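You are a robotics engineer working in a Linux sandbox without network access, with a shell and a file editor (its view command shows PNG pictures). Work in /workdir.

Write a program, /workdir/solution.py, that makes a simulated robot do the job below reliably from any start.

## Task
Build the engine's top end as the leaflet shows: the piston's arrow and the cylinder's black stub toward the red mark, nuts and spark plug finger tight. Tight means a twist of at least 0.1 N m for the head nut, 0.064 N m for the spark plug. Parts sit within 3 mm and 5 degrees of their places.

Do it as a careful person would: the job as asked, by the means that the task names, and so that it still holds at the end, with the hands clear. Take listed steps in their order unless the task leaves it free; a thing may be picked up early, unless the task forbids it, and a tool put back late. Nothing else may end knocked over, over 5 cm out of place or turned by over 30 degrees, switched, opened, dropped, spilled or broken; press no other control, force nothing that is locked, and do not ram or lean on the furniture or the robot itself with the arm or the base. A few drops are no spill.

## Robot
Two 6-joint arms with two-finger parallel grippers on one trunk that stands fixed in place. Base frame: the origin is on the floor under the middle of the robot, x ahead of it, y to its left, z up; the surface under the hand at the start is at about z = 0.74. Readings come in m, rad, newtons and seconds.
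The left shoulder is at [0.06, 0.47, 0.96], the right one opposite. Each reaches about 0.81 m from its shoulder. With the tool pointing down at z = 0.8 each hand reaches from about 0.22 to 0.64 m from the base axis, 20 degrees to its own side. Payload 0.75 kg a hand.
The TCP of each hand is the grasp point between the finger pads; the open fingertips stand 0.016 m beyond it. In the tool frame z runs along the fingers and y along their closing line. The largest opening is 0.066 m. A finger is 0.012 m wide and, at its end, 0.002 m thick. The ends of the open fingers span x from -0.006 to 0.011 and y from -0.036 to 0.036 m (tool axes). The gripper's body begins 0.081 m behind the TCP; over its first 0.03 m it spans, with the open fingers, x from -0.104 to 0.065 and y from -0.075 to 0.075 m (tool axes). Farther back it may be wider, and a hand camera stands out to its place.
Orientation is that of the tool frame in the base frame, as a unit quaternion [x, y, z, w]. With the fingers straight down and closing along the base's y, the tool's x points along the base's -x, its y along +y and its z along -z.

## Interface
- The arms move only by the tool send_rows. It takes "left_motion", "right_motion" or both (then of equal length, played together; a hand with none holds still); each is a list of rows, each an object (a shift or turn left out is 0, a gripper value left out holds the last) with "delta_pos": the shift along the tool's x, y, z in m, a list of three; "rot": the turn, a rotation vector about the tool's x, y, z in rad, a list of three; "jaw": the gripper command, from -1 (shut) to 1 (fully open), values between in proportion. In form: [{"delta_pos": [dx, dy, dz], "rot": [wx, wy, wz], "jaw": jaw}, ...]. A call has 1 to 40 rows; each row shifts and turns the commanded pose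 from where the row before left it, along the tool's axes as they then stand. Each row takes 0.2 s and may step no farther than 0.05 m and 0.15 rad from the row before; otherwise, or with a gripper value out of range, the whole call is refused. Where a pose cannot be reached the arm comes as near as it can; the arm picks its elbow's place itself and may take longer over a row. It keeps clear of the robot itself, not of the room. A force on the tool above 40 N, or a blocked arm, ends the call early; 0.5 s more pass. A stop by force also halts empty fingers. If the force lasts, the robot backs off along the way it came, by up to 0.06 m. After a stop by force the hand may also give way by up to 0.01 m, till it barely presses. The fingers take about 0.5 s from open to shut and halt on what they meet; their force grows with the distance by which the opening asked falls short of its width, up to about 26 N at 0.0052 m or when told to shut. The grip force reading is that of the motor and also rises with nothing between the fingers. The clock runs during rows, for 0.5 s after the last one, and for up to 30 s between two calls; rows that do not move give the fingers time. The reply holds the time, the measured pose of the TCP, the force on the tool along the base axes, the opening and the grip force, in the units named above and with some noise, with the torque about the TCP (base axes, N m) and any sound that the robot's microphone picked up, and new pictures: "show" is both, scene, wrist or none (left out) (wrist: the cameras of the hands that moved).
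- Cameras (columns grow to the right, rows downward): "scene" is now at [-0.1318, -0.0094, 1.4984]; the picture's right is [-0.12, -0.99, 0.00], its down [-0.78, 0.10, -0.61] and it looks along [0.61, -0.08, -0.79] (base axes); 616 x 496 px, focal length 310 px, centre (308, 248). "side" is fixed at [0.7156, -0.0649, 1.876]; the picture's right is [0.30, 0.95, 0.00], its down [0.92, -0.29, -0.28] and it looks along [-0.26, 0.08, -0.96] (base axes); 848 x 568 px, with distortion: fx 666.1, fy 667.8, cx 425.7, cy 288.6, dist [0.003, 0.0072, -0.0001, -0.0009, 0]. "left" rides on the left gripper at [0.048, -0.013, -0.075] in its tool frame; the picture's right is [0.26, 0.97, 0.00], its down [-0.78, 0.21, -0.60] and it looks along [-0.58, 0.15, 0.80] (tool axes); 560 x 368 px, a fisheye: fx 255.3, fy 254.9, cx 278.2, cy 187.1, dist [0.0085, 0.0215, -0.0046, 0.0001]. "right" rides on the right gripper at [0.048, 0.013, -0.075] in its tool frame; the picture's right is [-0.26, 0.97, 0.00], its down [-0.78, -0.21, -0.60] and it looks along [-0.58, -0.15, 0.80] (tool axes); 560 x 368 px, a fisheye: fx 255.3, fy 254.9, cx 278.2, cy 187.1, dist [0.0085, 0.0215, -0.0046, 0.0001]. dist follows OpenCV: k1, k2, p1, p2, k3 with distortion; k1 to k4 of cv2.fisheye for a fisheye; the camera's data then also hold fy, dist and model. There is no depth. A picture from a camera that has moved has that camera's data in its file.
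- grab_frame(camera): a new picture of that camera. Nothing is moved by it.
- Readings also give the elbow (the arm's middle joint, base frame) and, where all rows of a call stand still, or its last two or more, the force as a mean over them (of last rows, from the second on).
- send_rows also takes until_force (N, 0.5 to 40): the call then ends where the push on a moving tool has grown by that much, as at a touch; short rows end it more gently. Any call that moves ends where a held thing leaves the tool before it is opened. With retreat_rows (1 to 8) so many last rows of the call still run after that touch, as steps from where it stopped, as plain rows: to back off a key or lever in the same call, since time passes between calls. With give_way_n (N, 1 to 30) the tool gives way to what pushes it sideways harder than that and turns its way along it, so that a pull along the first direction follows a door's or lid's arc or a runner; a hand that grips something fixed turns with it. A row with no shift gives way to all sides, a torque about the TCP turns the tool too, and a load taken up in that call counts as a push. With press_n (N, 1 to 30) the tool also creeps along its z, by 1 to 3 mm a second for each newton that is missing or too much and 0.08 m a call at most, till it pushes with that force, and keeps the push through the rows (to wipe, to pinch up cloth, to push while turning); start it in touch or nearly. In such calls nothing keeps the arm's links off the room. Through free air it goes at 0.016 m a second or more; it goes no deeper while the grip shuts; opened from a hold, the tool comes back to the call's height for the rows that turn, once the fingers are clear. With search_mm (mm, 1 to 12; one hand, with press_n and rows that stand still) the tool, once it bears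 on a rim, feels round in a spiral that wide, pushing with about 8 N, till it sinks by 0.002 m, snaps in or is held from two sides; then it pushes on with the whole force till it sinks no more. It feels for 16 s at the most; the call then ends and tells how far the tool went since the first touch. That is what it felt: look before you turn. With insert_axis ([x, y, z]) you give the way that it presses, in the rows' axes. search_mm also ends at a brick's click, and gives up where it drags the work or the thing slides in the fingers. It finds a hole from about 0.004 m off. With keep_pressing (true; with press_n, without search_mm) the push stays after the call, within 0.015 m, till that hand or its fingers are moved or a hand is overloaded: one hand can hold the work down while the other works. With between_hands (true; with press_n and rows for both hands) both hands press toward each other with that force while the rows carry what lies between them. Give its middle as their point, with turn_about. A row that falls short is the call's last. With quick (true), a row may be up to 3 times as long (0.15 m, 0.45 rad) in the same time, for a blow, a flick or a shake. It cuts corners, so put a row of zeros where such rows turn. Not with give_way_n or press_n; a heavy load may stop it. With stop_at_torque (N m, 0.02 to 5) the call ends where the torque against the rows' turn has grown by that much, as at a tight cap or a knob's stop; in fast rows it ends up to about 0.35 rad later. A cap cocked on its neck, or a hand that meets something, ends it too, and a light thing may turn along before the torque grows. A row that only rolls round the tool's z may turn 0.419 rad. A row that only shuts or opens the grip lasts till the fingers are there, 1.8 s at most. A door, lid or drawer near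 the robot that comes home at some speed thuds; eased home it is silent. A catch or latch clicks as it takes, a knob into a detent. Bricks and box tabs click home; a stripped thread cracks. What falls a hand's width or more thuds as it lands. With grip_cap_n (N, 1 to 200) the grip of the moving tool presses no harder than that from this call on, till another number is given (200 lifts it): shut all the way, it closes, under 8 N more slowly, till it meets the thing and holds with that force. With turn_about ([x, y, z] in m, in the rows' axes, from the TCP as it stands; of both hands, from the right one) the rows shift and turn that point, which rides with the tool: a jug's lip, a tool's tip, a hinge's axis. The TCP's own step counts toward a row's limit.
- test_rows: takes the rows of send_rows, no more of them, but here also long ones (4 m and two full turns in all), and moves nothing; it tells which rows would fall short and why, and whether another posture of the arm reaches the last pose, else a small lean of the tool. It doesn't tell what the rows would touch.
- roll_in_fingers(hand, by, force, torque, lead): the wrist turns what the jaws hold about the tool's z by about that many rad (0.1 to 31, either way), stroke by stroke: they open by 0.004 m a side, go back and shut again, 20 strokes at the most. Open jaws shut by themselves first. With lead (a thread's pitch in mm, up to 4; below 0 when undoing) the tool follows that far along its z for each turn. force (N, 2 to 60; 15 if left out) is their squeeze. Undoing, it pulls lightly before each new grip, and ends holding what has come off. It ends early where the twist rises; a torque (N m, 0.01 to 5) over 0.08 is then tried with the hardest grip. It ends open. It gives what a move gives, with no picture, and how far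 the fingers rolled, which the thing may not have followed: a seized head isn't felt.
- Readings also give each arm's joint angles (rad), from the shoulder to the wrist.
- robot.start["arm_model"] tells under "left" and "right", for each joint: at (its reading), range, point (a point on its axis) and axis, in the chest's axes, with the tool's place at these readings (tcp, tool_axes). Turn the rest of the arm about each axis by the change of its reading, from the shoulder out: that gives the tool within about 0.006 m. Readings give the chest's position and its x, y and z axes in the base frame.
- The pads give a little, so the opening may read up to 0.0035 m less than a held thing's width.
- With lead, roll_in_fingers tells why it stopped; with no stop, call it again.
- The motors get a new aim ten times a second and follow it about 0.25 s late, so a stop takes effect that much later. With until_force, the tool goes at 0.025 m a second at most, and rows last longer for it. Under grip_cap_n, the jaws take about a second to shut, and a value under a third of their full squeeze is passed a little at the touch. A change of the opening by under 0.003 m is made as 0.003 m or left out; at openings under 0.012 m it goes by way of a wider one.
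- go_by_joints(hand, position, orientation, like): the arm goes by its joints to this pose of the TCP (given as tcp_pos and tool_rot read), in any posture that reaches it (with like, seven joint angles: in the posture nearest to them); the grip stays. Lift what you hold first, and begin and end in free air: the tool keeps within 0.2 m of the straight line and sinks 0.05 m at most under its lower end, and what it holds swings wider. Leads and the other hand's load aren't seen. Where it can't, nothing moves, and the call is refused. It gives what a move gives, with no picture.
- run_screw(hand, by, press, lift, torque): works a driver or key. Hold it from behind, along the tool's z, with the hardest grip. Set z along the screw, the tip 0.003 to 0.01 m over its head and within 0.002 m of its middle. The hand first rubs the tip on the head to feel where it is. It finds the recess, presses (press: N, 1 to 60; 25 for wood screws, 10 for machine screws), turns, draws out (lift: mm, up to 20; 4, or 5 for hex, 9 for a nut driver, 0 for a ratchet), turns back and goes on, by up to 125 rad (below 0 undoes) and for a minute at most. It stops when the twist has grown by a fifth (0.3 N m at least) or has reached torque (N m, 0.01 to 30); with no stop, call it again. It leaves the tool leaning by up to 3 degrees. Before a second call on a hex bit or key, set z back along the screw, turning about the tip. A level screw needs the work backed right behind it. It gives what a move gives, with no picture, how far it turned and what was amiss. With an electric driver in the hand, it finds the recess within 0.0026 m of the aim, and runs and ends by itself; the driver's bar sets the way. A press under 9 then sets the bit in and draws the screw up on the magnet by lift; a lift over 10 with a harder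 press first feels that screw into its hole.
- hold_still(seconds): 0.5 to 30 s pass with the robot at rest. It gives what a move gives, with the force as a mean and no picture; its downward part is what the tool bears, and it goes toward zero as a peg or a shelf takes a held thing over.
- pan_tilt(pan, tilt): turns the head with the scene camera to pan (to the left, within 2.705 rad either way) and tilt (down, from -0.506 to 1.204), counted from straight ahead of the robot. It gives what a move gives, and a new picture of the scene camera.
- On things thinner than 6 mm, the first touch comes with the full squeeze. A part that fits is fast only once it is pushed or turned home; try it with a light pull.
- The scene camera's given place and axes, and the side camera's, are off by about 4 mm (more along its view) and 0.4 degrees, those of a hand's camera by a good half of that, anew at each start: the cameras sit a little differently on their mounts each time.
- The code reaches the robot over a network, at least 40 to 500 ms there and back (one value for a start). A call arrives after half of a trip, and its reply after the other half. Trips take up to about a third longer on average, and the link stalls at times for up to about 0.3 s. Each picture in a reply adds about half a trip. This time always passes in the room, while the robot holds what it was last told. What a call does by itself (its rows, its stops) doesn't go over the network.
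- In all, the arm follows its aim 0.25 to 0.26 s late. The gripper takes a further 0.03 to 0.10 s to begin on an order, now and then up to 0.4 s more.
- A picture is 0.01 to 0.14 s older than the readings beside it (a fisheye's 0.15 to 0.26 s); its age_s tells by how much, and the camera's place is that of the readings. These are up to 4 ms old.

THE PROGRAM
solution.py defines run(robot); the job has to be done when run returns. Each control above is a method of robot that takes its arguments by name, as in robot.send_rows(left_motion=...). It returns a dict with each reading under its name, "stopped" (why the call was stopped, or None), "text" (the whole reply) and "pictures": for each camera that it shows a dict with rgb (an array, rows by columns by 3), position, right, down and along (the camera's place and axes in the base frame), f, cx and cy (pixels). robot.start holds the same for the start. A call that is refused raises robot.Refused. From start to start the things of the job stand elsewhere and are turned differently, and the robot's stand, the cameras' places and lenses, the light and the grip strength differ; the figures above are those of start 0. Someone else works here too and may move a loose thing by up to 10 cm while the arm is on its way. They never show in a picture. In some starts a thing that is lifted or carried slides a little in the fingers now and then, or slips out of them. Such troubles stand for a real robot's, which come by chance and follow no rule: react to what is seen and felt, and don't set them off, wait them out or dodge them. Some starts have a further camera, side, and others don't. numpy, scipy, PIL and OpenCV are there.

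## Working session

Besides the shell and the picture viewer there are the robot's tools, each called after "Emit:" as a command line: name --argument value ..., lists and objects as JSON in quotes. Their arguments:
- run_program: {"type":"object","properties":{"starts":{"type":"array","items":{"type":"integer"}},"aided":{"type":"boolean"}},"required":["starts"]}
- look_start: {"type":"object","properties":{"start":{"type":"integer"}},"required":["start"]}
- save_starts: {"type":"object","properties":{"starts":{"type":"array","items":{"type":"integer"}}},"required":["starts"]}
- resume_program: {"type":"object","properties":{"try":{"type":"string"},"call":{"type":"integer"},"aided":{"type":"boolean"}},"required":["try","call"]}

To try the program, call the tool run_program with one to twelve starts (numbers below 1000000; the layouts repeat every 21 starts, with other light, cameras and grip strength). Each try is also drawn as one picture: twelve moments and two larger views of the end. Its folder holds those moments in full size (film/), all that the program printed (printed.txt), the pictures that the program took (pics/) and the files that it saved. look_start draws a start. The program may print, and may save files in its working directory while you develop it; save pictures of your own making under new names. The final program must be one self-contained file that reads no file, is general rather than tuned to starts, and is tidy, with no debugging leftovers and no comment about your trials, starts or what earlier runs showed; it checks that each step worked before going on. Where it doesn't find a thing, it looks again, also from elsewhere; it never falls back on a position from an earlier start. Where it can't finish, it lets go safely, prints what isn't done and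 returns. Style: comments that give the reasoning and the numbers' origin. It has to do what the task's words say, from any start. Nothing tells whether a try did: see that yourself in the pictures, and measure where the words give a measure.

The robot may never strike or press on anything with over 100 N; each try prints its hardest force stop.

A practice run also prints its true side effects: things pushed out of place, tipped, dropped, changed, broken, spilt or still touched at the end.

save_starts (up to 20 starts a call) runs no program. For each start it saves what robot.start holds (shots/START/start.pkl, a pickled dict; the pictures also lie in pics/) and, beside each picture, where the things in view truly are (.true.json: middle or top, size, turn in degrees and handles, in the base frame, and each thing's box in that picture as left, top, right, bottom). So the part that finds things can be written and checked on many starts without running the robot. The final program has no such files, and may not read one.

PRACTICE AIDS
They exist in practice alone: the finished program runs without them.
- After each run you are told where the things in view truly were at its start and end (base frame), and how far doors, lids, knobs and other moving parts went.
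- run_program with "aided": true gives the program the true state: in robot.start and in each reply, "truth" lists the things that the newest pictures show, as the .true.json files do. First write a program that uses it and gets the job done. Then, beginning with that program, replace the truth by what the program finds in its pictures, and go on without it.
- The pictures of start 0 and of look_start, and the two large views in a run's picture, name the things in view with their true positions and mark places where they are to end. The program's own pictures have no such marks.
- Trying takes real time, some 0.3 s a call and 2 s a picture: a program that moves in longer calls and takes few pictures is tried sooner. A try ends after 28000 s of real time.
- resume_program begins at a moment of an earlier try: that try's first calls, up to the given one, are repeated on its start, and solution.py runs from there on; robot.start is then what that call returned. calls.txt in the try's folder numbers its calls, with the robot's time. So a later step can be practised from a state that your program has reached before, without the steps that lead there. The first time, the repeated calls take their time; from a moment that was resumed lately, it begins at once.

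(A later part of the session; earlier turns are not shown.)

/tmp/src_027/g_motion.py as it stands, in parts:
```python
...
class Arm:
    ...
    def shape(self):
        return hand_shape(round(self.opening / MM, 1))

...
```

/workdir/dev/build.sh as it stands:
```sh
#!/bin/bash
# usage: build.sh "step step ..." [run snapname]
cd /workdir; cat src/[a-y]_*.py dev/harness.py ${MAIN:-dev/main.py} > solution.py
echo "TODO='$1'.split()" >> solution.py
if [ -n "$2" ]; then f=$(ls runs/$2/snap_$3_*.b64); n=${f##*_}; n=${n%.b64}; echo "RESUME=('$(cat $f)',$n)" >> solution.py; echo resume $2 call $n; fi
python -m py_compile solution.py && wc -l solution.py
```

```bash
cd /workdir; dev/build.sh 2; grep -c "" solution.py; cat src/h_rig*
```

```text
2882 solution.py
2882

# ----------------------------------------------------------------------------------------------
# The robot as a whole: moves that keep clear of all that is known, and looks that keep it known.
# ----------------------------------------------------------------------------------------------

STAND = Shape().prism(box(600, 1400, at=(-115, 0)), 0, 838, edges='')      # the robot's own table
for _y in (-470, 470):
    STAND.prism(ring(190, 12, (60, _y)), 838, 990, edges='')
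STAND.done()
FAR = 0.03                  # clearances beyond this aren't told apart
FIT_FLOOR = doubt(0.15, 0.15)       # what the shapes' own errors leave of any fit
SURPRISE = 5.5                      # six normal errors together all but never come to more
LYING_DOUBT = doubt(8, 8)           # of a loose part, before it has been measured
RANDOM = np.random.default_rng(0)


def jaw_value(opening):
    return float(np.clip(2 * opening / FULL_OPENING - 1, -1, 1))


def cheapest(costs, count):
    return np.argsort(costs)[:min(np.isfinite(costs).sum(), count)]


def clearance(side, q, opening, obstacles, load=None, limit=FAR):
    """For each of many postures: the least gap between the arm, with the points `load` of what it
    holds (in the tool's frame), and the table or the obstacles."""
    _, fore, tool = links(side, q)
    load = np.zeros((0, 3)) if load is None else load
    hand = HAND_BALLS[:, :3] + np.multiply.outer(opening / 2, np.outer(HAND_BALLS[:, 4], Y))
    points = np.concatenate([carry(tool, hand), carry(tool, load),
                             carry(fore, np.outer([0.05, 0.12, 0.19, 0.25], Z))], 1)
    radii = np.r_[HAND_BALLS[:, 3], np.zeros(len(load)), [0.04] * 4]
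    gaps = np.minimum(points[..., 2] - TABLE - radii, limit)
    low, high = points.min(1) - limit - 0.04, points.max(1) + limit + 0.04
    for shape, T in obstacles:
        corners = carry(T, shape.corners)
        k = np.flatnonzero(((high > corners.min(0)) & (low < corners.max(0))).all(1))
        local, grown = carry(inv(T), points[k]), (radii + limit)[:, None]
        i, j = np.nonzero(((local > shape.low - grown) & (local < shape.high + grown)).all(2))
        for few in (radii[j] < 0.008, radii[j] >= 0.008):
            a, b = i[few], j[few]
            if len(a):
                gap = shape.distance(local[a, b], limit + radii[b].max()) - radii[b]
                gaps[k[a], b] = np.minimum(gaps[k[a], b], gap)
    return gaps.min(1)


class Rig:
    def __init__(self, robot):
        self.robot, self.belief = robot, Belief()
        self.left, self.right = self.arms = [Arm(self.belief, s, robot.start) for s in SHOULDER]
        self.engine, *self.boards, self.leaflet = self.fixtures = [
            Thing(self.belief, shape) for shape in (ENGINE, PIN_BOARD, PLUG_BOARD, LEAFLET)]
        self.parts = [Thing(self.belief, kind.shape, kind) for kind in PARTS]
        self.room = [(STAND, np.eye(4))]

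    @property
    def things(self):
        return [thing for thing in self.fixtures + self.parts if thing.trust]

    @property
    def loose(self):
        return [part for part in self.parts if part.trust and part.parent is None]

    def part(self, kind):
        return next(part for part in self.parts if part.kind is kind)

    def other(self, arm):
        return self.left if arm is self.right else self.right

    # -- Talking to the robot --------------------------------------------------------------------

    def send(self, rows, **options):
        """Plays rows, given for each arm, and tells whether they ran to their end.  A stop takes
        the command back to where the arm is."""
        longest = max(map(len, rows.values()))
        for first in range(0, longest, 40):
            motions = {arm.side + '_motion': (r + [{}] * (longest - len(r)))[first:first + 40]
                       for arm, r in rows.items()}
            self.reply = self.robot.send_rows(**motions, **options)
            for arm in self.arms:
                arm.read(self.reply)
            if self.reply['stopped']:
                break
        # No push that is asked for bends a joint by 0.15 rad; that arm has given up on the way.
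        halted = [arm for arm in rows if self.reply['stopped'] or np.abs(arm.aim - arm.q).max() > 0.15]
        for arm in halted:
            arm.halt()
        for arm in self.arms:
            if arm.held is not None and arm.opening < arm.width - 0.005:
                part, arm.held = arm.held, None
                part.set(part.T, LYING_DOUBT)
                part.trust = 0
                raise Trouble('the %s has slipped out' % part.kind.name)
        return not halted

    def jaw(self, arm, opening, squeeze=200):
        self.send({arm: [{'jaw': jaw_value(opening)}]}, grip_cap_n=squeeze)

    def line(self, arm, goal):
        """Joint angles along the straight line to a pose, from where the tool is meant to be."""
        start = tool_pose(arm.side, arm.meant)
        change = change_between(start, goal)
        count = int(max(norm(change[:3]), norm(change[3:]) * 0.15) / 0.0075) + 1
        path = [joints_for(arm.side, between(start, goal, k / count)) for k in range(count + 1)]
        if np.abs(np.diff(path, axis=0)).max() > 0.6 or path[-1][2] < KINK + 0.1:
            raise Trouble('the line is out of reach')
        return path[1:]

    def slide(self, arm, goal, force=np.zeros(3), pace=GENTLE):
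        for _ in range(2):      # the joints' friction alone may pass for the force that stops a move
            if self.send({arm: arm.rows_along(self.line(arm, goal), pace, force) + [{}]}):
                return

    def relax(self, arm):
        """Sets the command where the arm is, so that it won't spring when the fingers open."""
        arm.meant, arm.way = arm.true_q, np.zeros(6)
        self.send({arm: arm.rows_to(arm.q + arm.lead(arm.q), 2 * GENTLE)})

    def settle(self, arm, goal, toward, within=0.6 * MM, point=TIP, tries=6):
        """Brings a point of the tool to its goal in free air, ready to go on `toward` a direction.

        Each try is a run-up of 6 mm along that direction, so the joints' play is always taken up
        alike; what is left of the miss then tells how far the command is from where it was thought.
        """
        *path, back = self.line(arm, shifted(goal, -0.006 * toward))
        q = joints_for(arm.side, goal)
        beyond = back - np.where(q > back, 1, -1) * (0.003 + 0.3 * arm.play(q))
        rows = arm.rows_along(path, 2 * GENTLE) if path else []
        for gain in [1.0] + [0.7] * (tries - 1):
            rows += arm.rows_along([beyond, back], 2 * GENTLE) + arm.rows_along([q], GENTLE)
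            ended = self.send({arm: rows + [{}] * 2})
            rows, miss = [], carry(goal, point) - carry(arm.T, point)
            if not ended:
                continue
            if norm(miss - 0.6 * toward * (miss @ toward)) < within:
                return True
            # A turn of under half a degree does no harm and isn't worth upsetting the wrist for.
            twist = turn_of(goal[:3, :3] @ arm.T[:3, :3].T)
            twist -= unit(twist) * min(norm(twist), 0.008)
            step = np.linalg.solve(joint_slopes(arm.side, q, carry(arm.T, point)), np.r_[miss, twist])
            arm.aim = arm.aim - np.clip(gain * step, -0.03, 0.03)
        return False

    # -- Finding a way ---------------------------------------------------------------------------

    def obstacles(self, arm, but=(), other_arm=True):
        found = [(t.shape, t.T) for t in self.things if t not in but and t is not arm.held]
        return found + self.room + (self.other(arm).body() if other_arm else [])

    def gaps(self, arm, q, opening=None):
        load = None if arm.held is None else carry(arm.held.local, arm.held.kind.skin)
        return clearance(arm.side, q, arm.opening if opening is None else opening,
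                         self.obstacles(arm), load)

    def waypoints(self, arm, ends, extra):
        """Postures drawn back and raised from both ends of a way, and random ones about those."""
        lifts = [(back, up) for back in (0, 0.05, 0.11) for up in (0, 0.05, 0.12)][1:]
        nodes = [joints_for(arm.side, shifted(tool_pose(arm.side, q), up * Z) @ pose(-back * Z))
                 for q in ends for back, up in lifts]
        nodes += [q + lift * np.array([0, -1, bend, 0, 1 - bend, 0])
                  for q in ends for lift in (0.12, 0.3, 0.55) for bend in (0.0, 1.0)]
        nodes = np.array(nodes + [self.home(arm)])
        a, b = nodes[RANDOM.integers(len(nodes), size=(2, extra))]
        nodes = np.vstack([nodes, a + (b - a) * RANDOM.random((extra, 6)) ** 2
                           + RANDOM.normal(0, 0.12, (extra, 6))])
        nodes = nodes[arm.strain(nodes) < min(arm.strain(ends).max(), 3) + 2.5]
        return nodes[self.gaps(arm, nodes) > 0.01]

    def route(self, arm, goal):
        """The shortest clear way by the joints.  It keeps 25 mm clear, or less if it must; near its
        ends the gap need only grow as the way goes on."""
        ends = np.array([arm.true_q, goal])
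        end_gaps, end_places = self.gaps(arm, ends), tool_pose(arm.side, ends)[:, :3, 3]
        for margin, extra in ((0.025, 40), (0.016, 120), (0.01, 250)):
            nodes = np.vstack([ends, self.waypoints(arm, ends, extra)])
            lengths = np.linalg.norm((nodes[:, None] - nodes) * [0.5, 0.5, 0.4, 0.15, 0.2, 0.1], axis=2)
            costs, checked = lengths + 0.03, set()
            if arm.weight > 1:
                shoulder, elbow = (np.subtract.outer(nodes[:, k], nodes[:, k]) for k in (1, 2))
                costs += (shoulder * elbow < -1e-9) & (np.minimum.outer(nodes[:, 2], nodes[:, 2]) < STRETCHED)
            while len(checked) < 3 * extra:
                before = dijkstra(costs, indices=1, return_predecessors=True)[1]
                if before[0] < 0:
                    break
                way = [0]
                while way[-1] != 1:
                    way.append(before[way[-1]])
                new = [edge for edge in zip(way, way[1:]) if edge not in checked]
                if not new:
                    return nodes[way[1:]]
                for a, b in new:
                    checked.add((a, b))
                    q = np.linspace(nodes[a], nodes[b], int(lengths[a, b] / 0.012) + 2)
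                    gone = np.linalg.norm(tool_pose(arm.side, q)[:, None, :3, 3] - end_places, axis=2)
                    needed = np.minimum((end_gaps - 0.001 + 8 * margin * gone).min(1), margin)
                    if (self.gaps(arm, q) < needed).any():
                        costs[a, b] = costs[b, a] = np.inf
                        break
            note('route fails at', margin, arm.side, ends, end_gaps)  #D
        raise Trouble('no clear way for the %s arm' % arm.side)

    def travel(self, arm, goal):
        """Goes to joint angles; a still row at each corner keeps the arm from cutting it."""
        for pace in (1.0 if arm.held is None else 0.7, 0.4, 0.3):
            rows = [row for q in self.route(arm, goal) for row in arm.rows_along([q], pace) + [{}]]
            if self.send({arm: rows}):
                return arm.anchor()
        raise Trouble("the %s arm is stopped on its way" % arm.side)

    def home(self, arm):
        """Above its own side of the table, where the arm hides little from the head's camera."""
        y = SHOULDER[arm.side][1]
        return joints_for(arm.side, pose((0.36, 0.9 * y, 1.02), ry(-0.3) @ DOWN))

    # -- Looking ---------------------------------------------------------------------------------

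    def shoot(self, *arms):
        """Pictures from these hands; a still row lets the arms come to rest first."""
        self.send({arm: [{}] for arm in arms}, show='wrist')
        views = [View(self.reply['pictures'][arm.side]) for arm in arms]
        for arm, view in zip(arms, views):
            view.camera = arm.camera
            if arm.held is None and arm.opening > 0.03:
                self.track(view, arm, 0.55)
        return views

    def arrange(self, view, but=()):
        """Tells a picture where its camera is now believed to be, and what may hide things in it."""
        view.T, view.covers = view.camera.T, []
        bodies = [(t.shape, t.T) for t in self.things if t not in but]
        bodies += [body for arm in self.arms for body in arm.body()[(arm in but):]]
        for shape, T in bodies:
            if shape is not LINK or view.camera.parent is None:
                view.covers.append((shape, inv(view.T) @ T))

    def measure(self, view, frame):
        """Fits a frame's shape to a picture, about where it is believed to be; changes nothing."""
        self.arrange(view, [frame])
        shape = frame.shape
        M, J = self.belief.relative(view.camera, frame)
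        cov = J @ self.belief.P @ J.T + FIT_FLOOR
        i = view.edges(shape, M)[0]
        if len(i) < 12:
            return Fit(M, cov, 0.0, len(i))
        view.keep_covers_near(carry(M, shape.middle), shape.radius + 0.02)
        changes = RANDOM.multivariate_normal(np.zeros(6), cov, 40)
        guesses = [nudged(M, change) for change in changes]
        points = shape.point[i[::len(i) // 12]]
        moves = np.array([view.pixel(carry(T, points)) for T in guesses]) - view.pixel(carry(M, points))
        slide, warp = moves.mean(1).std(0).max(), (moves - moves.mean(1, keepdims=True)).std()
        starts = [M]
        if slide > 1.3 or warp > 1.3:
            guesses = [M] + guesses[:int(2 * warp ** 2)]
            starts += [T for _, T in view.scan(shape, guesses, min(int(3 * slide + 2), 70))[:3]]
        fits = [view.fit(shape, T, cov, M, 2.3) for T in starts]
        for fit in fits:
            change = change_between(M, fit.T)
            fit.surprise = float(np.sqrt(change @ np.linalg.solve(cov, change)))
        return max(fits, key=lambda fit: fit.score - 0.004 * fit.surprise ** 2)

    def accept(self, view, frame, fit):
        M, J = self.belief.relative(view.camera, frame)
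        self.belief.update(J, J @ self.belief.P @ J.T + FIT_FLOOR, change_between(M, fit.T), fit.cov)

    def track(self, view, frame, least=0.4):
        """Measures a frame and takes that in, if the shape fits and is where it could be."""
        fit = self.measure(view, frame)
        fit.good = fit.count >= 12 and fit.score > least and fit.surprise < SURPRISE
        if fit.good:
            self.accept(view, frame, fit)
        return fit

    def vantage(self, arm, points, distance, slope, unlike=(), avoid=()):
        """The cost and the joint angles of the best look at these points with the hand's camera:
        from about this slope, not along the rays `unlike`, and clear of the bodies `avoid` too."""
        middle, mount = points.mean(0), arm.camera.local
        radial = heading(middle - SHOULDER[arm.side])
        R = np.array([rz(radial + a * DEG) @ ry(-p * DEG) @ DOWN
                      for a in range(-135, 136, 15) for p in range(-30, 61, 10)])
        reach = np.repeat([1.0, 1.25, 1.6], len(R))
        R = np.tile(R, (3, 1, 1))
        rays = R @ unit(TIP - 0.004 * X - mount[:3, 3])         # between the fingertips
        eyes = middle - rays * distance * reach[:, None]
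        q = joints_for(arm.side, pose(eyes - R @ mount[:3, 3], R))
        cost = arm.strain(q) + 3 * (reach - 1) + 2 * (np.arcsin(-rays[:, 2]) - slope) ** 2
        cost += 0.15 * np.linalg.norm(q - arm.true_q, axis=1)
        for direction in unlike:
            cost += 16 * np.maximum(rays @ direction - 0.5, 0) ** 2
        order = cheapest(cost, 500)
        order = order[self.gaps(arm, q[order]) > 0.018]
        order = order[clearance(arm.side, q[order], arm.opening, avoid) > 0.025][:50]
        if not len(order):
            return np.inf, None
        blocking = [(shape, inv(T)) for shape, T in self.obstacles(arm) + list(avoid)[:1]]
        for k in order:
            hidden = np.any([shape.hides(carry(back, eyes[k]), carry(back, points), -0.5 * MM)
                             for shape, back in blocking], axis=0)
            cost[k] += 6 * hidden.mean()
        best = order[np.argmin(cost[order])]
        return cost[best], q[best]
```

Emit:
run_program --starts '[1002,1005]' --aided true

```text
start 1002: the program ran to its end; ended at 228 s after 92 calls; force stops 0; side effects: none; picture: runs/030_start1002/film.png
truly, at the start (base frame, m): piston middle [0.398, -0.124, 0.765], turned -2.0 degrees; wrist pin middle [0.487, 0.119, 0.766], turned -93.0 degrees; green base gasket middle [0.491, 0.239, 0.763], turned -93.0 degrees; finned cylinder middle [0.323, 0.124, 0.767], turned 128.0 degrees; copper head gasket middle [0.386, -0.26, 0.763], turned -94.0 degrees; cylinder head middle [0.396, -0.356, 0.761], turned -90.0 degrees; head nut middle [0.464, -0.423, 0.758], turned 176.0 degrees; head nut middle [0.598, -0.351, 0.748], turned 22.0 degrees; head nut middle [0.456, -0.476, 0.748], turned -75.0 degrees; head nut middle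 [0.6, -0.244, 0.748], turned -148.0 degrees; spark plug middle [0.342, -0.519, 0.748], turned 135.0 degrees; head parts board middle [0.437, -0.324, 0.753], turned -94.0 degrees; folded blue t-shirt middle [0.48, 0.754, 0.769], turned -89.0 degrees; folded blue t-shirt middle [0.488, 0.745, 0.749], turned -91.0 degrees; piston parts board middle [0.542, 0.175, 0.752], turned -93.0 degrees
truly, at the end (base frame, m): piston middle [0.398, -0.124, 0.765], turned -2.0 degrees; wrist pin middle [0.487, 0.119, 0.766], turned -93.0 degrees; green base gasket middle [0.463, -0.094, 0.833], turned -90.0 degrees; finned cylinder middle [0.323, 0.124, 0.767], turned 128.0 degrees; copper head gasket middle [0.386, -0.26, 0.763], turned -94.0 degrees; cylinder head middle [0.396, -0.356, 0.761], turned -90.0 degrees; head nut middle [0.464, -0.423, 0.758], turned 176.0 degrees; head nut middle [0.598, -0.351, 0.748], turned 22.0 degrees; head nut middle [0.456, -0.476, 0.748], turned -75.0 degrees; head nut middle [0.6, -0.244, 0.748], turned -148.0 degrees; spark plug middle [0.342, -0.519, 0.748], turned 135.0 degrees; head parts board middle [0.437, -0.324, 0.753], turned -94.0 degrees; piston parts board middle [0.542, 0.175, 0.752], turned -93.0 degrees; folded blue t-shirt middle [0.48, 0.754, 0.769], turned -89.0 degrees; folded blue t-shirt middle [0.488, 0.745, 0.749], turned -91.0 degrees
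  92  228 END cpu 32.52

start 1005: the program ran to its end; ended at 296 s after 112 calls; force stops 0; side effects: none; picture: runs/030_start1005/film.png
truly, at the start (base frame, m): piston middle [0.324, 0.043, 0.757], turned -50.0 degrees; wrist pin middle [0.364, 0.185, 0.766], turned -102.0 degrees; green base gasket middle [0.385, 0.303, 0.763], turned -102.0 degrees; finned cylinder middle [0.497, 0.25, 0.777], turned -155.0 degrees; copper head gasket middle [0.488, -0.269, 0.763], turned -92.0 degrees; cylinder head middle [0.585, -0.085, 0.751], turned -82.0 degrees; head nut middle [0.591, -0.299, 0.758], turned 57.0 degrees; head nut middle [0.488, -0.176, 0.748], turned -124.0 degrees; head nut middle [0.334, -0.511, 0.748], turned -27.0 degrees; head nut middle [0.638, -0.358, 0.758], turned 60.0 degrees; spark plug middle [0.588, -0.234, 0.758], turned 172.0 degrees; piston parts board middle [0.427, 0.233, 0.752], turned -102.0 degrees
truly, at the end (base frame, m): piston middle [0.324, 0.043, 0.757], turned -50.0 degrees; wrist pin middle [0.364, 0.185, 0.766], turned -102.0 degrees; green base gasket middle [0.462, -0.046, 0.833], turned 90.0 degrees; finned cylinder middle [0.497, 0.25, 0.777], turned -155.0 degrees; copper head gasket middle [0.488, -0.269, 0.763], turned -92.0 degrees; cylinder head middle [0.585, -0.085, 0.751], turned -82.0 degrees; head nut middle [0.591, -0.299, 0.758], turned 57.0 degrees; head nut middle [0.488, -0.176, 0.748], turned -124.0 degrees; head nut middle [0.334, -0.511, 0.748], turned -27.0 degrees; head nut middle [0.638, -0.358, 0.758], turned 60.0 degrees; spark plug middle [0.588, -0.234, 0.758], turned 172.0 degrees; piston parts board middle [0.427, 0.233, 0.752], turned -102.0 degrees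; head parts board middle [0.54, -0.331, 0.753], turned -92.0 degrees
 112  296 END cpu 38.52
```

```bash
cd /workdir; wc -l runs/029_start1005/calls.txt runs/029_start1002/calls.txt; sed -n 30,150p runs/029_start1005/calls.txt | cut -c1-200; ls runs/029_start1005/pics | grep png | tr '\n' ' ' | cut -c1-2500
```

```text
  310 runs/029_start1005/calls.txt
  382 runs/029_start1002/calls.txt
  692 total
30 88.9 s send_rows
31 89.9 s send_rows
32 95.5 s send_rows
33 96.5 s send_rows
34 101.5 s send_rows
35 102.4 s send_rows
36 106.4 s send_rows
37 108.7 s send_rows
38 109.8 s send_rows
39 112.1 s send_rows
40 113.0 s send_rows
41 116.2 s send_rows
42 117.0 s send_rows
43 122.2 s send_rows
44 123.1 s send_rows
45 127.6 s send_rows
46 129.5 s send_rows
47 130.4 s send_rows
48 133.8 s send_rows
49 134.7 s send_rows
50 138.4 s send_rows
51 139.3 s send_rows
52 142.7 s send_rows
53 143.6 s send_rows
54 146.9 s send_rows
55 149.1 s send_rows
56 150.0 s send_rows
57 154.5 s send_rows
58 155.4 s send_rows
59 156.8 s send_rows
60 158.3 s send_rows
61 161.0 s send_rows
62 161.9 s send_rows
63 165.1 s send_rows
64 168.2 s send_rows
65 169.1 s send_rows
66 172.1 s send_rows
67 175.0 s send_rows
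68 176.7 s send_rows
69 177.8 s send_rows
70 180.1 s send_rows
71 182.1 s send_rows
72 182.9 s send_rows
73 190.8 s send_rows
74 191.7 s send_rows
75 193.0 s send_rows
76 197.6 s send_rows
77 200.9 s send_rows
78 201.8 s send_rows
79 205.3 s send_rows
80 206.2 s send_rows
81 209.9 s send_rows
82 213.4 s send_rows
83 216.8 s send_rows
84 218.3 s send_rows
85 219.4 s send_rows
86 220.5 s send_rows
87 223.2 s send_rows
88 224.1 s send_rows
89 227.6 s send_rows
90 229.7 s send_rows
91 233.9 s send_rows
92 234.8 s send_rows
93 240.3 s send_rows
94 243.8 s send_rows
95 244.7 s send_rows
96 247.6 s send_rows
97 248.5 s send_rows
98 252.7 s send_rows
99 255.0 s send_rows
100 257.1 s send_rows
101 258.4 s send_rows
102 259.5 s send_rows
103 261.0 s send_rows
104 261.9 s send_rows
105 265.8 s send_rows
106 266.7 s send_rows
107 271.1 s send_rows
108 274.6 s send_rows
109 275.5 s send_rows
110 279.6 s send_rows
111 282.3 s send_rows
112 283.2 s send_rows
113 287.5 s send_rows
114 290.4 s send_rows
115 291.2 s send_rows
116 295.3 s send_rows
117 298.0 s send_rows
118 298.9 s send_rows
119 303.3 s send_rows
120 306.9 s send_rows
121 307.7 s send_rows
122 313.0 s send_rows
123 314.1 s send_rows
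124 318.3 s send_rows
125 319.2 s send_rows
126 323.8 s send_rows
127 327.3 s send_rows
128 330.9 s send_rows
129 334.7 s send_rows
130 338.4 s send_rows
131 339.3 s send_rows
132 344.4 s send_rows
133 345.3 s send_rows
134 348.3 s send_rows
135 349.1 s send_rows
136 352.5 s send_rows
137 354.6 s send_rows
138 356.8 s send_rows
139 358.1 s send_rows
140 359.1 s send_rows
141 360.7 s send_rows
142 361.6 s send_rows
143 364.5 s send_rows
144 365.4 s send_rows
145 369.5 s send_rows
146 372.1 s send_rows
147 373.0 s send_rows
148 376.9 s send_rows
149 379.6 s send_rows
150 380.5 s send_rows
000_left.png 000_right.png 000_scene.png 000_side.png 004_scene.png 007_left.png 009_left.png 012_left.png 016_left.png 020_right.png 023_right.png 026_right.png 029_right.png 033_right.png 036_right.png 039_right.png 042_right.png 044_right.png 047_right.png 050_right.png 054_left.png 056_left.png 059_left.png 061_left.png 065_right.png 068_right.png 071_right.png 073_right.png 077_left.png 079_left.png 084_left.png 088_left.png 096_left.png 099_left.png 104_right.png 106_right.png 115_right.png 120_left.png 120_right.png 124_left.png 124_right.png 126_left.png 126_right.png 134_left.png 134_right.png 136_left.png 136_right.png 140_left.png 140_right.png 143_left.png 143_right.png 147_left.png 147_right.png 150_left.png 150_right.png 154_right.png 158_left.png 158_right.png 165_left.png 165_right.png 168_left.png 168_right.png 170_left.png 170_right.png 177_left.png 177_right.png 180_left.png 180_right.png 183_left.png 183_right.png 186_left.png 186_right.png 190_left.png 190_right.png 193_left.png 193_right.png 196_right.png 201_left.png 201_right.png 209_left.png 209_right.png 211_left.png 211_right.png 219_left.png 219_right.png 221_left.png 221_right.png 224_left.png 224_right.png 227_left.png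 227_right.png 231_left.png 231_right.png 234_left.png 234_right.png 237_right.png 242_left.png 242_right.png 247_left.png 247_right.png 249_left.png 249_right.png 258_left.png 258_right.png 260_left.png 260_right.png 263_left.png 263_right.png 266_left.png 266_right.png 270_left.png 270_right.png 273_left.png 273_right.png 276_right.png 281_left.png 281_right.png 285_left.png 285_right.png 293_left.png 293_right.png 295_left.png 295_right.png 302_left.png 302_right.png 304_left.png 304_right.png 307_left.png 307_right.png 311_left.png 311_right.png 314_left.png 314_right.png 317_left.png 317_right.png 320_right.png 325_left.png 325_right.png 330_left.png 330_right.png 332_left.png 332_right.png 340_left.png 340_right.png 343_left.png 343_right.png 346_left.png 346_right.png 349_left.png 349_right.png 352_left.png 352_right.png 355_left.png 355_right.png 
```

```bash
cd /workdir; cat runs/030_start1005/notes.txt | grep -v "^ *\[*[0-9. ]*  *track" | cut -c1-220 | tail -70; cat dev/replay.py; cat dev/harness.py | head -150
```

```text
  56  154   fit 056_left engine 0.00 n0 s0.0 BAD [0.0 0.0 0.0 0.0 0.0 0.0]
  56  154   fit 056_left board 0.76 n219 s2.9  [3.4 1.8 4.1 0.5 -0.3 -0.3]
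  56  154   fit 056_left board 0.00 n0 s0.0 BAD [0.0 0.0 0.0 0.0 0.0 0.0]
  56  154   fit 056_left cylinder 0.85 n210 s2.2  [-1.2 -1.1 0.7 -0.3 0.1 -0.0]
  56  154   inspect 056_left base gasket 0.76 +0.24 [2.046 0.469]
  58  160   fit 058_left engine 0.00 n0 s0.0 BAD [0.0 0.0 0.0 0.0 0.0 0.0]
  58  160   fit 058_left board 0.79 n101 s1.6  [0.9 0.1 -0.2 0.1 -0.4 -0.4]
  58  160   fit 058_left board 0.00 n0 s0.0 BAD [0.0 0.0 0.0 0.0 0.0 0.0]
  58  160   inspect 058_left base gasket 0.73 +0.20 [1.823 0.534]
  58  160   fit 058_left base gasket 0.73 n207 s2.3  [-1.1 -1.3 -0.1 0.0 0.3 -0.3]
  58  160 plan base gasket direct inf 0.6631 [0.2, inf] -> 1.964 left False TRUE [-344.  -75.   24.] yaw -102.0/78 tilt 0/0 est-true [-4.7  3.4 -0.3]
  62  167   fit 062_left base gasket 0.79 n205 s1.7  [-1.1 -0.5 -0.5 0.0 0.2 -0.0]
  65  176   settle left 3 calls False [0.5 0.8 0.9 0.2 0.0 -0.1]
  66  177   fit 066_left base gasket 0.81 n230 s1.0  [-0.4 -0.1 0.1 0.1 0.0 0.0]
  67  180   settle left 1 calls True [0.0 0.1 0.0 0.4 0.2 -0.2]
  69  183 grip base gasket left at[-21.   0.  -2.] az0 p40 width 0.0574 off [0.0 -0.1 0.0 -0.1 -0.3 0.3] [-0.3 -0.6 0.5 0.1 -0.5 0.3] TRUE [-344.  -73.   24.] yaw -102.0/78 tilt 0/0 est-true [-6.1  3.3 -0.3]
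  72  188   fit 072_left base gasket 0.77 n247 s0.6  [-0.4 0.1 -0.1 -0.2 -0.1 0.3]
  72  188   hold [0.77  0.772]  [-0.3 0.1 -0.1 -0.2 -0.1 0.3]
  72  188 hand over 1.444
  74  196   fit 074_left base gasket 0.57 n249 s1.4  [-0.7 -0.2 -0.2 1.0 -0.5 -0.1]
  74  196   hold [0.6   0.596]  [-0.6 -0.2 -0.2 0.9 -0.5 -0.1]
  78  206   fit 078_right base gasket 0.85 n214 s2.9  [0.8 -1.6 -2.1 -0.5 0.3 0.1]
  81  217   settle right 3 calls False [1.0 0.5 0.4 0.4 0.1 -0.2]
  82  218   fit 082_right base gasket 0.86 n249 s1.4  [0.4 -0.4 0.1 -0.1 0.1 0.1]
  83  222   settle right 1 calls True [0.2 0.0 0.1 0.4 0.0 -0.1]
  84  225   settle right 1 calls True [-0.6 0.6 0.2 0.0 -0.2 -0.3]
  86  228 grip base gasket right at[-3.  0. -2.] az180 p55 width 0.0574 off [-0.0 0.1 0.8 0.3 -0.0 0.1] [0.1 0.2 1.1 0.2 -0.0 0.1] TRUE [  6. -98. 241.] yaw 115.0/-65 tilt 1/1 est-true [-2.5  4.7  1.8]
  89  233   fit 089_right base gasket 0.86 n285 s0.4  [0.3 -0.0 -0.2 -0.2 0.1 0.1]
  89  233   hold [0.858 0.863]  [0.3 -0.0 -0.2 -0.2 0.1 0.1]
  89  233 bring base gasket 0.9994
  93  243   fit 093_right engine 0.59 n341 s2.5  [-0.3 0.8 1.4 0.4 0.1 -0.0]
  93  243   fit 093_left engine 0.65 n394 s1.7  [-0.6 -1.3 -0.3 -0.3 0.0 0.1]
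  93  243   fit 093_left hand right 0.42 n96 s1.3 BAD [-0.0 -0.3 -0.3 0.1 -0.0 0.1]
  93  243   fit 093_right base gasket 0.83 n284 s0.5  [0.2 -0.0 -0.2 -0.2 0.1 0.3]
  93  243   fit 093_left base gasket 0.70 n32 s1.0  [0.1 0.1 -0.3 -0.1 -0.1 -0.0]
  93  243   hold [0.778 0.778 0.781]  [0.2 -0.0 -0.3 -0.3 0.1 0.3]
  98  263   settle right 4 calls True [0.1 0.4 -0.2 0.0 0.3 0.0]
  99  264   fit 099_right engine 0.61 n362 s1.4  [0.1 0.2 0.2 0.2 -0.0 -0.1]
  99  264   fit 099_left engine 0.64 n398 s0.8  [-0.2 -0.1 0.0 -0.0 -0.0 0.1]
  99  264   fit 099_left hand right 0.43 n98 s1.0 BAD [-0.1 -0.2 -0.2 0.1 0.0 0.1]
  99  264   fit 099_right base gasket 0.82 n284 s0.5  [0.3 -0.0 -0.2 -0.2 0.1 0.3]
  99  264   fit 099_left base gasket 0.64 n33 s0.8  [0.0 -0.0 -0.2 -0.1 -0.1 0.0]
  99  264   hold [0.756 0.765 0.761]  [0.3 -0.0 -0.3 -0.3 0.1 0.3]
  99  264 align [-0.2 0.1 -0.5 -0.4 -0.0 0.0] TRUE [  4.   4. 177.] yaw 90.0/-90 tilt 1/0 est-true [-3.6  4.4 -0.2]
 101  269   fit 101_right engine 0.61 n449 s1.1  [0.3 -0.1 0.1 0.1 -0.1 -0.1]
 101  269   fit 101_left engine 0.63 n393 s0.8  [-0.2 -0.0 -0.1 -0.0 -0.0 0.1]
 101  269   fit 101_left hand right 0.42 n100 s1.8 BAD [-0.2 0.2 -0.3 0.2 0.1 0.1]
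 101  269   fit 101_right base gasket 0.79 n231 s0.6  [0.1 -0.1 -0.2 -0.2 0.2 0.4]
 101  269   fit 101_left base gasket 0.61 n33 s0.1  [0.0 -0.0 0.0 0.0 0.0 -0.0]
 101  269   hold [0.726 0.72  0.724]  [0.1 -0.1 -0.2 -0.2 0.2 0.3]
 101  269 enter base gasket (0, 0) short 0.7615 [0.1 0.5 -7.2 -0.4 0.3 -0.1] TRUE [  4.   4. 166.] yaw 90.0/-90 tilt 1/0 est-true [-3.2  4.1  0.1]
 102  273 advance F 0 0 0 [0.8 0.1 45.8 -0.3 0.3 -0.3]
 103  275 advance F 0 0 0 [0.7 0.3 26.6 -0.2 0.4 -0.5]
 104  277 advance F 0 0 0 [0.7 -0.9 6.5 -0.5 0.0 -0.3]
 105  278 advance F 0 0 0 [1.0 -0.5 0.0 -0.5 -0.0 -0.3]
 106  279   fit 106_right engine 0.55 n735 s1.4  [0.2 0.1 0.2 0.0 0.0 -0.2]
 106  279   fit 106_left engine 0.52 n317 s1.0  [-0.0 0.1 0.1 0.0 0.1 0.1]
 106  279   fit 106_left hand right 0.45 n86 s2.3 BAD [0.1 0.3 -0.5 0.2 0.0 -0.1]
 106  279   fit 106_right base gasket 0.70 n209 s0.7  [0.2 -0.1 -0.3 -0.2 0.1 0.5]
 106  279   fit 106_left base gasket 0.79 n98 s0.7  [0.0 0.1 -0.0 -0.1 -0.2 0.0]
 106  279   hold [0.745 0.744 0.746]  [0.2 -0.1 -0.3 -0.2 0.0 0.5]
 106  279 sunk [0.9 -0.6 7.7 -0.5 -0.2 -0.1] TRUE [  5.   2. 100.] yaw 90.0/-90 tilt 1/1 est-true [-2.4  4.1  0.5]
 110  286   fit 110_right engine 0.66 n496 s1.6  [-0.0 -0.5 0.3 -0.0 -0.2 0.0]
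 110  286   fit 110_left engine 0.54 n334 s1.2  [-0.0 -0.1 0.2 -0.0 0.1 0.0]
 110  286   fit 110_left hand right 0.34 n73 s1.9 BAD [-0.3 0.2 -0.2 0.2 0.1 -0.0]
 110  286   fit 110_right base gasket 0.88 n151 s0.6  [0.1 -0.6 -0.2 0.2 -0.0 0.0]
 110  286   fit 110_left base gasket 0.80 n107 s1.0  [0.4 -0.1 0.2 -0.1 -0.0 0.0]
 110  286 placed [0.4 -0.7 -0.0 0.2 -0.1 0.0] TRUE [ 5.  2. 93.] yaw 90.0/-90 tilt 0/0 est-true [-2.4  4.6 -0.2]
 110  286 SNAP s2
 112  296 END cpu 38.52
"""Rebuilds, for a stored picture, the belief from the fits made so far (fixtures) and gives Tints."""
exec(open('/workdir/dev/det.py').read())
import re
def fixtures_from_notes(job,run):
    L=[l for l in open('/workdir/runs/%s/notes.txt'%run) if ' fixture ' in l]
    out=[]
    for l in L:
        m=re.search(r'\[([^\]]*)\] (\S+) (\S+)',l); out.append((int(l.split()[3]),np.array(m.group(1).split(),float),float(m.group(2)),m.group(3)))
    return out
def setup(run):
    D,job,truth=prep(run)
    for what,things in (('leaflet',[job.leaflet]),('board',job.boards)):
        for t in things:
            key=_shape_key(t.shape); F=[f for f in D['fits'] if f['shape']==key and f['good'] and f['pic']<'060']
            if F: T=F[-1]['cam']@F[-1]['T']; put_at(t,T,flat_doubt(1,0.3))
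    return D,job,truth
def tints_of(D,job,name,known=()):
    v=pose_view(D,job,name); arm=v.camera.parent
    v.blank(v.covered([(arm.shape,inv(arm.camera.local))],2)); job.arrange(v,job.loose+job.boards)
    t=Tints(v,job.bounds,job.engine.T)
    if job.boards[1].trust: t.take(PLUG_RING,inv(v.T)@job.boards[1].T)
    return v,t

# ---------------- dev harness ----------------
import pickle, time, traceback, base64, zlib
np.set_printoptions(linewidth=200,suppress=True,precision=3)
DEV=dict(lines=[],fits=[],calls=0,t=0,truth={},sends=[],cpu=0)
def note(*a):
    DEV['lines'].append('%4d %4.0f '%(DEV['calls'],DEV['t'])+' '.join(('%.4g'%x if isinstance(x,float) else str(x)) for x in a))
def mmdeg(c): return '['+' '.join('%.1f'%x for x in np.r_[c[:3]*1e3,c[3:]/DEG])+']'
def grip_name(G):
    z=G[:3,2]; y=G[:3,1]; x=np.cross(y,Z)
    return 'at%s az%.0f p%.0f'%(np.round(carry(G,TIP)*1e3),heading(x)/DEG,np.arctan2(z@x,-z[2])/DEG)
NAMES={'base gasket':'green base gasket','head gasket':'copper head gasket','piston':'piston','pin':'wrist pin','cylinder':'finned cylinder','head':'cylinder head','nut':'head nut','plug':'spark plug'}
def truth_off(job,thing):
    c=[t for t in DEV['truth'].get('last',[]) if t['name']==NAMES[thing.kind.name]]
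    if not c: return ''
    m=thing.middle if thing.kind is not CYLINDER else carry(thing.T,[0,0,0.027])
    t=min(c,key=lambda t:norm(t['centre']-m))
    return 'TRUE %s yaw %s/%.0f tilt %s/%.0f est-true %s'%(np.round(carry(inv(job.engine.T),t['centre'])*1e3),t['yaw'],heading(thing.T[:3,0])/DEG,t['tilt'],np.arccos(np.clip(thing.T[2,2],-1,1))/DEG,np.round((m-t['centre'])*1e3,1))
class Spy:
    def __init__(s,r): s._r=r; s.start=r.start; s.Refused=r.Refused
    def __getattr__(s,n):
        f=getattr(s._r,n)
        def g(**k):
            r=f(**k); DEV['calls']+=1; DEV['t']=r.get('t',DEV['t'])
            if r.get('truth'): DEV['truth']['last']=r['truth']
            for c,p in r.get('pictures',{}).items(): p['name']='%03d_%s'%(DEV['calls'],c)
            if r.get('stopped'): note('STOPPED',r['stopped'][:70],r['left_contact_force'],r['right_contact_force'])
            for l in r['text'].split('\n'):
                if l and not l.startswith(('t:','left_','right_','chest','head pan','left joints','right joints','truth','taken','stops so far','stops so far','stopped in row')) and not r.get('pictures'): note('TEXT',l[:200])
            DEV['reply']={a:b for a,b in r.items() if a not in('pictures','text')}
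            return r
        return g
_vi=View.__init__
def _init(s,p): _vi(s,p); s.pic=p
View.__init__=_init
def _label(f): return f.kind.name if getattr(f,'kind',None) else 'hand '+f.side if isinstance(f,Arm) else 'engine' if f.shape is ENGINE else 'leaflet' if f.shape is LEAFLET else 'board'
def _shape_key(sh):
    for k,v in globals().items():
        if v is sh: return k
        if isinstance(v,Kind) and v.shape is sh: return k+'.shape'
    return None
PICS={}
_track=Rig.track
def track(s,view,frame,*a,**k):
    if DEV.get('quiet'): return _track(s,view,frame,*a,**k)
    prior=inv(view.camera.T)@frame.T
    f=_track(s,view,frame,*a,**k); own=frame is view.camera.parent
    name=view.pic.get('name','000')
    if name not in PICS: PICS[name]={**view.pic,'rgb':cv2.imencode('.png',view.rgb)[1]}
    hands={id(a.shape):'hand_shape(%.1f)'%(a.opening/MM) for a in s.arms}
    key=lambda sh: hands.get(id(sh)) or _shape_key(sh)
    DEV['fits'].append(dict(pic=name,what=_label(frame),shape=key(frame.shape),T=f.T,prior=prior,cov=f.cov,score=f.score,count=f.count,good=f.good,surprise=f.surprise,cam=view.camera.T,covers=[(key(sh),T) for sh,T in view.covers],truth=DEV['truth'].get('last'),held=isinstance(getattr(frame,'parent',None),Arm)))
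    if not own or not f.good: note('  fit',name,_label(frame),'%.2f n%d s%.1f'%(f.score,f.count,f.surprise),'' if f.good else 'BAD',mmdeg(change_between(prior,f.T)))
    return f
Rig.track=track
_send=Rig.send
def send(s,rows,**k):
    q0={a.side:a.q for a in rows}
    try: return _send(s,rows,**k)
    finally:
        for a in rows: DEV['sends'].append(dict(call=DEV['calls'],side=a.side,q0=q0[a.side],q=a.q,aim=a.aim,lead=a.lead(a.q)+a.way*a.play(a.q),meant=a.meant-a.bias,rows=len(rows[a]),T=a.T,reply=DEV.get('reply')))
Rig.send=send
_settle=Rig.settle
def settle(s,arm,goal,toward,within=0.6*MM,point=TIP,tries=6):
    n=DEV['calls']; r=_settle(s,arm,goal,toward,within,point,tries)
    if within<=1*MM: note('  settle',arm.side,DEV['calls']-n,'calls',r,mmdeg(np.r_[carry(arm.T,point)-carry(goal,point),turn_of(arm.T[:3,:3]@goal[:3,:3].T)]))
    return r
Rig.settle=settle
import io
def _named():
    g=globals(); d={}
    for k,v in g.items():
        if isinstance(v,(Shape,Kind,type)): d[k]=v
        if isinstance(v,Kind): d[k+'.shape']=v.shape
    return d
def snapshot(job,name):
    ids={id(v):k for k,v in _named().items()}; ids[id(job.robot)]='ROBOT'; ids.update({id(a.lens):'LENS'+a.side for a in job.arms})
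    f=io.BytesIO(); p=pickle.Pickler(f); p.persistent_id=lambda o: ids.get(id(o)); p.dump(job)
    open('snap_%s_%d.b64'%(name,DEV['calls']),'w').write(base64.b64encode(zlib.compress(f.getvalue())).decode()); note('SNAP',name)
def restore(robot,text,calls):
    d={**_named(),'ROBOT':robot,'LENSleft':None,'LENSright':None}; u=pickle.Unpickler(io.BytesIO(zlib.decompress(base64.b64decode(text)))); u.persistent_load=d.get
    DEV['calls']=calls; DEV['truth']['last']=robot.start.get('truth',[]); job=u.load()
    for t in job.parts: vars(t).setdefault('grace',0.0)
    pics=robot.send_rows(left_motion=[{}],right_motion=[{}],show='wrist')['pictures']
    for a in job.arms: a.lens=View(pics[a.side]); a.lens.blank(a.lens.covered([(hand_shape(66),inv(a.camera.local))],12))
    return job
def dump():
    open('notes.txt','w').write('\n'.join(DEV['lines'])+'\n')
    pickle.dump(dict(fits=DEV['fits'],sends=DEV['sends'],pics=PICS,extra=DEV.get('extra')),open('dev.pkl','wb'))
def run(robot):
    t0=time.process_time()
    try: main(Spy(robot))
    except Exception:
        import sys; e=sys.exc_info(); tb="EXC %r at "%e[1]+" < ".join("%s:%d"%(f.name,f.lineno) for f in traceback.extract_tb(e[2])[::-1][:6]); note(tb); print(tb)
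    finally:
        note('END cpu',time.process_time()-t0); print(DEV['lines'][-1]); dump()
def wrap(a, period=2*np.pi): return (a+period/2)%period-period/2
```

```bash
cd /workdir; cat > dev/mont.py <<'E'
import sys,cv2,numpy as np
run=sys.argv[1]; names=sys.argv[3:]; cols=int(sys.argv[2])
ims=[]
for n in names:
    im=cv2.imread('/workdir/runs/%s/pics/%s.png'%(run,n)); im=cv2.resize(im,(560,368)) if im.shape[1]!=560 else im
    cv2.putText(im,n,(5,20),0,0.7,(0,0,255),2); ims.append(im)
while len(ims)%cols: ims.append(ims[0]*0)
cv2.imwrite('/tmp/m.png',np.vstack([np.hstack(ims[i:i+cols]) for i in range(0,len(ims),cols)]))
E
python dev/mont.py 029_start1005 3 104_right 106_right 115_right 120_right 126_right 126_left 134_right 134_left 136_right 140_right 140_left 150_left
```

```text
(no output)
```

View /tmp/m.png

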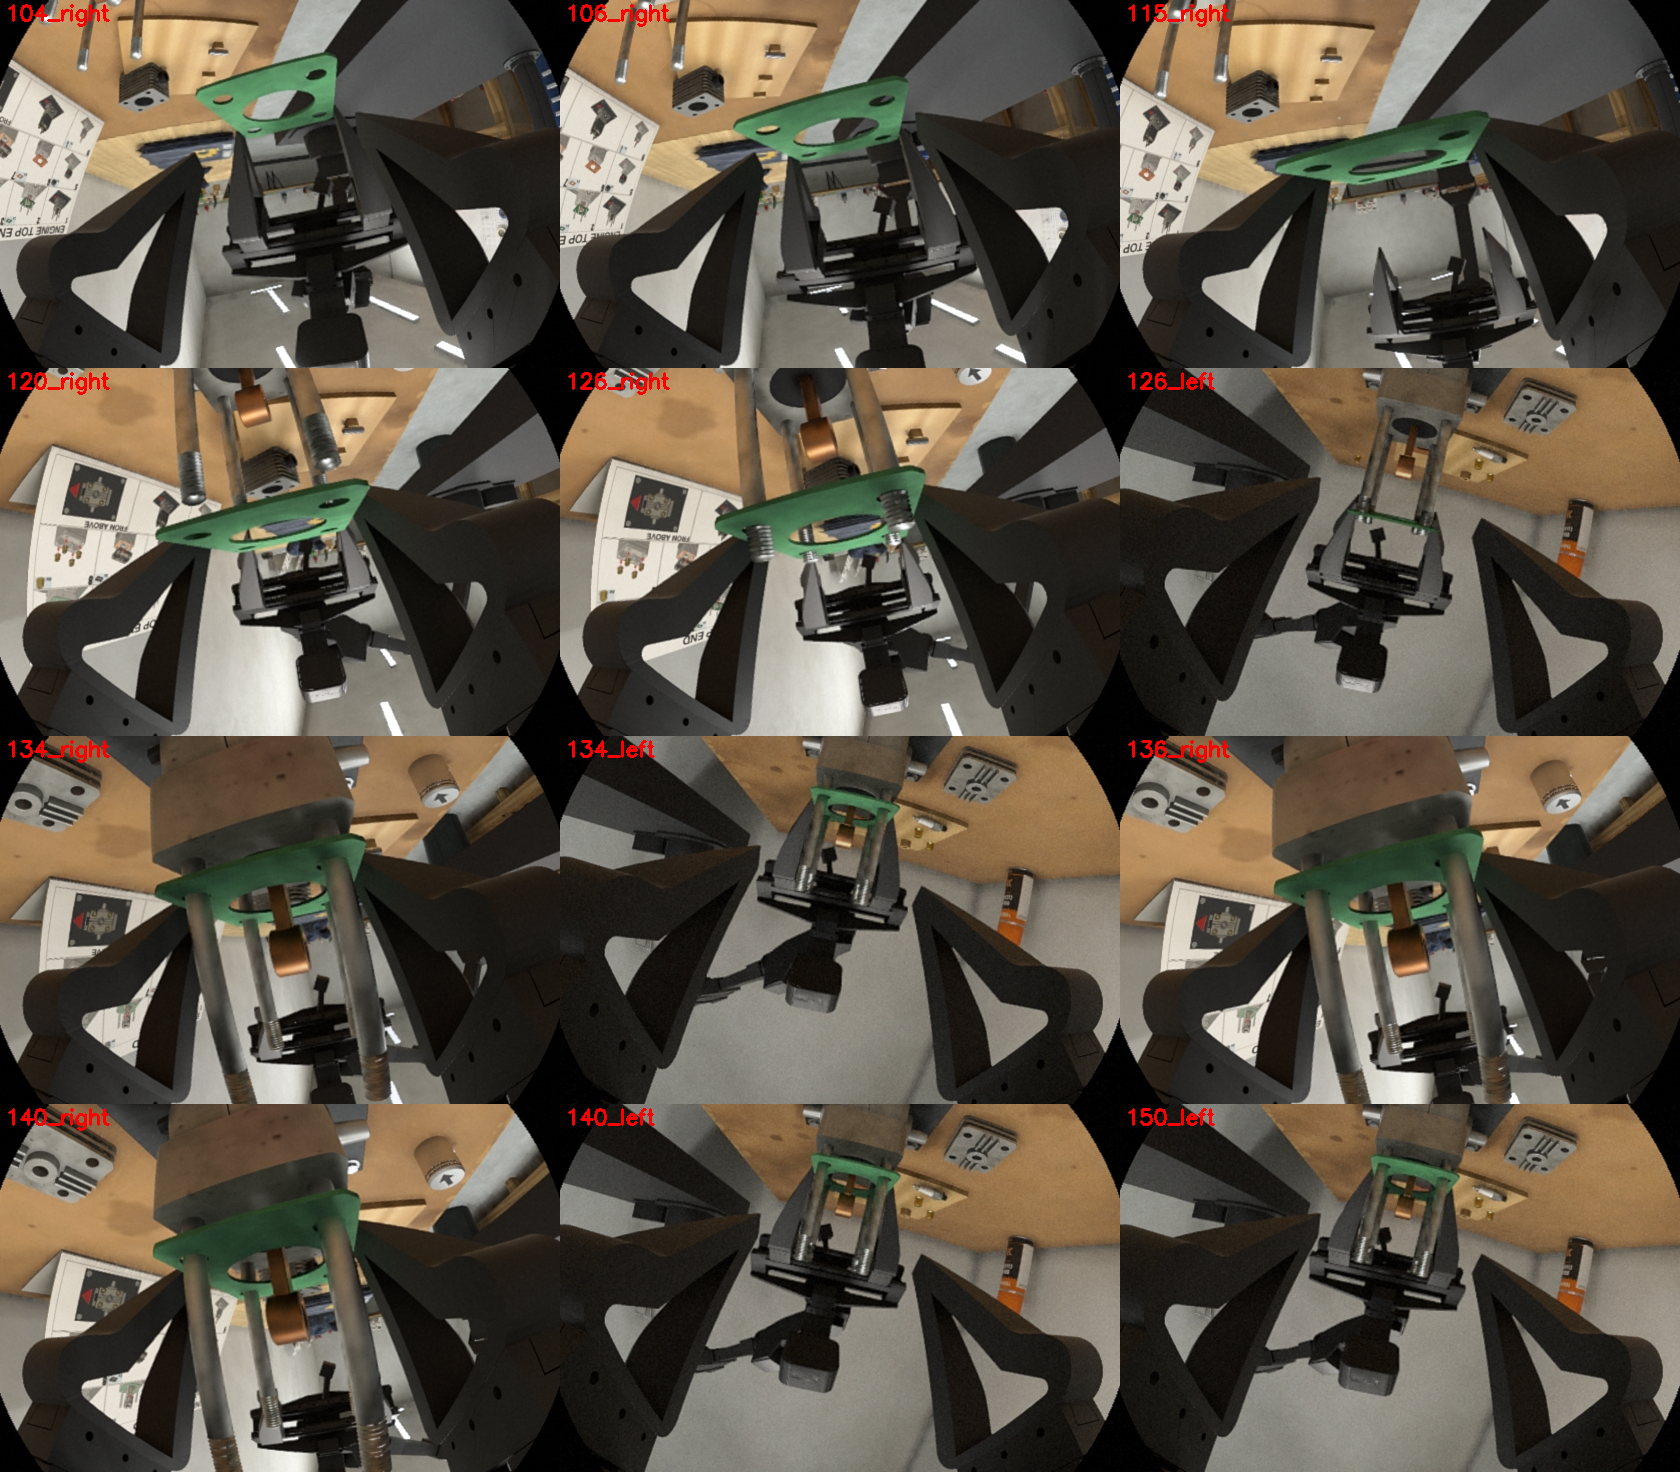

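```bash
cd /workdir; ls runs/029_start1002/pics | grep png | sed 's/.png//' | tr '\n' ' '; echo; grep -v "send_rows$" runs/029_start1002/calls.txt | cut -c1-200; ls runs/029_start1002 runs/029_start1002/film
```

```text
000_left 000_right 000_scene 000_side 003_scene 006_left 008_left 012_left 014_left 019_right 021_right 024_right 028_right 032_right 035_right 038_right 041_right 045_left 048_left 051_left 055_right 058_right 062_left 064_left 070_left 075_left 082_left 085_left 090_right 095_right 108_right 113_left 113_right 119_left 119_right 122_left 122_right 131_right 134_right 136_right 139_right 141_right 143_right 146_right 150_right 154_right 165_right 167_right 170_right 172_right 174_right 176_right 179_right 181_right 185_right 188_right 190_right 192_right 195_left 198_left 200_left 202_left 205_right 208_right 210_right 212_right 214_right 217_left 220_left 223_right 225_right 227_right 229_right 232_right 234_right 236_right 238_right 240_right 242_right 245_right 247_right 250_left 252_left 254_left 256_left 260_right 262_right 264_right 266_right 268_right 271_left 274_left 276_left 279_right 281_right 283_right 285_right 288_right 290_right 294_right 298_right 308_right 310_right 312_right 314_right 317_right 319_right 322_left 324_left 327_right 329_right 331_right 334_right 336_right 339_left 341_left 343_left 345_left 348_right 351_right 353_right 355_right 357_right 359_right 361_right 363_right 365_right 367_right 370_right 372_right 376_right 378_right 388_right 390_right 392_right 394_right 396_right 398_right 403_right 406_right 414_right 416_right 418_right 420_right 423_right 427_right 431_right 
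3 3.2 s grab_frame
runs/029_start1002:
calls.txt
film
film.png
pics
printed.txt
solution.py

runs/029_start1002/film:
00_0s.png
01_35s.png
02_71s.png
03_106s.png
04_152s.png
05_218s.png
06_309s.png
07_425s.png
08_594s.png
09_700s.png
10_822s.png
11_949s.png
```

```bash
cd /workdir; python dev/mont.py 029_start1002 3 108_right 113_right 113_left 119_right 119_left 122_right 122_left 131_right 134_right 136_right 150_right 154_right; sed -n 95,150p runs/029_start1002/calls.txt | tr '\n' ';' | sed 's/ s send_rows//g'
```

```text
95 245.6;96 248.1;97 252.1;98 253.1;99 258.1;100 258.9;101 263.7;102 264.5;103 269.2;104 270.0;105 273.1;106 273.9;107 278.9;108 279.7;109 284.7;110 285.5;111 292.6;112 293.5;113 294.9;114 301.1;115 304.3;116 305.1;117 308.9;118 312.5;119 313.3;120 316.8;121 320.4;122 324.1;123 325.7;124 326.7;125 330.1;126 332.5;127 334.1;128 335.6;129 336.4;130 339.7;131 340.5;132 345.3;133 346.1;134 351.0;135 351.8;136 358.4;137 359.3;138 362.7;139 363.6;140 367.3;141 368.1;142 371.6;143 372.4;144 375.2;145 377.3;146 381.9;147 382.7;148 385.8;149 386.6;150 389.5;
```

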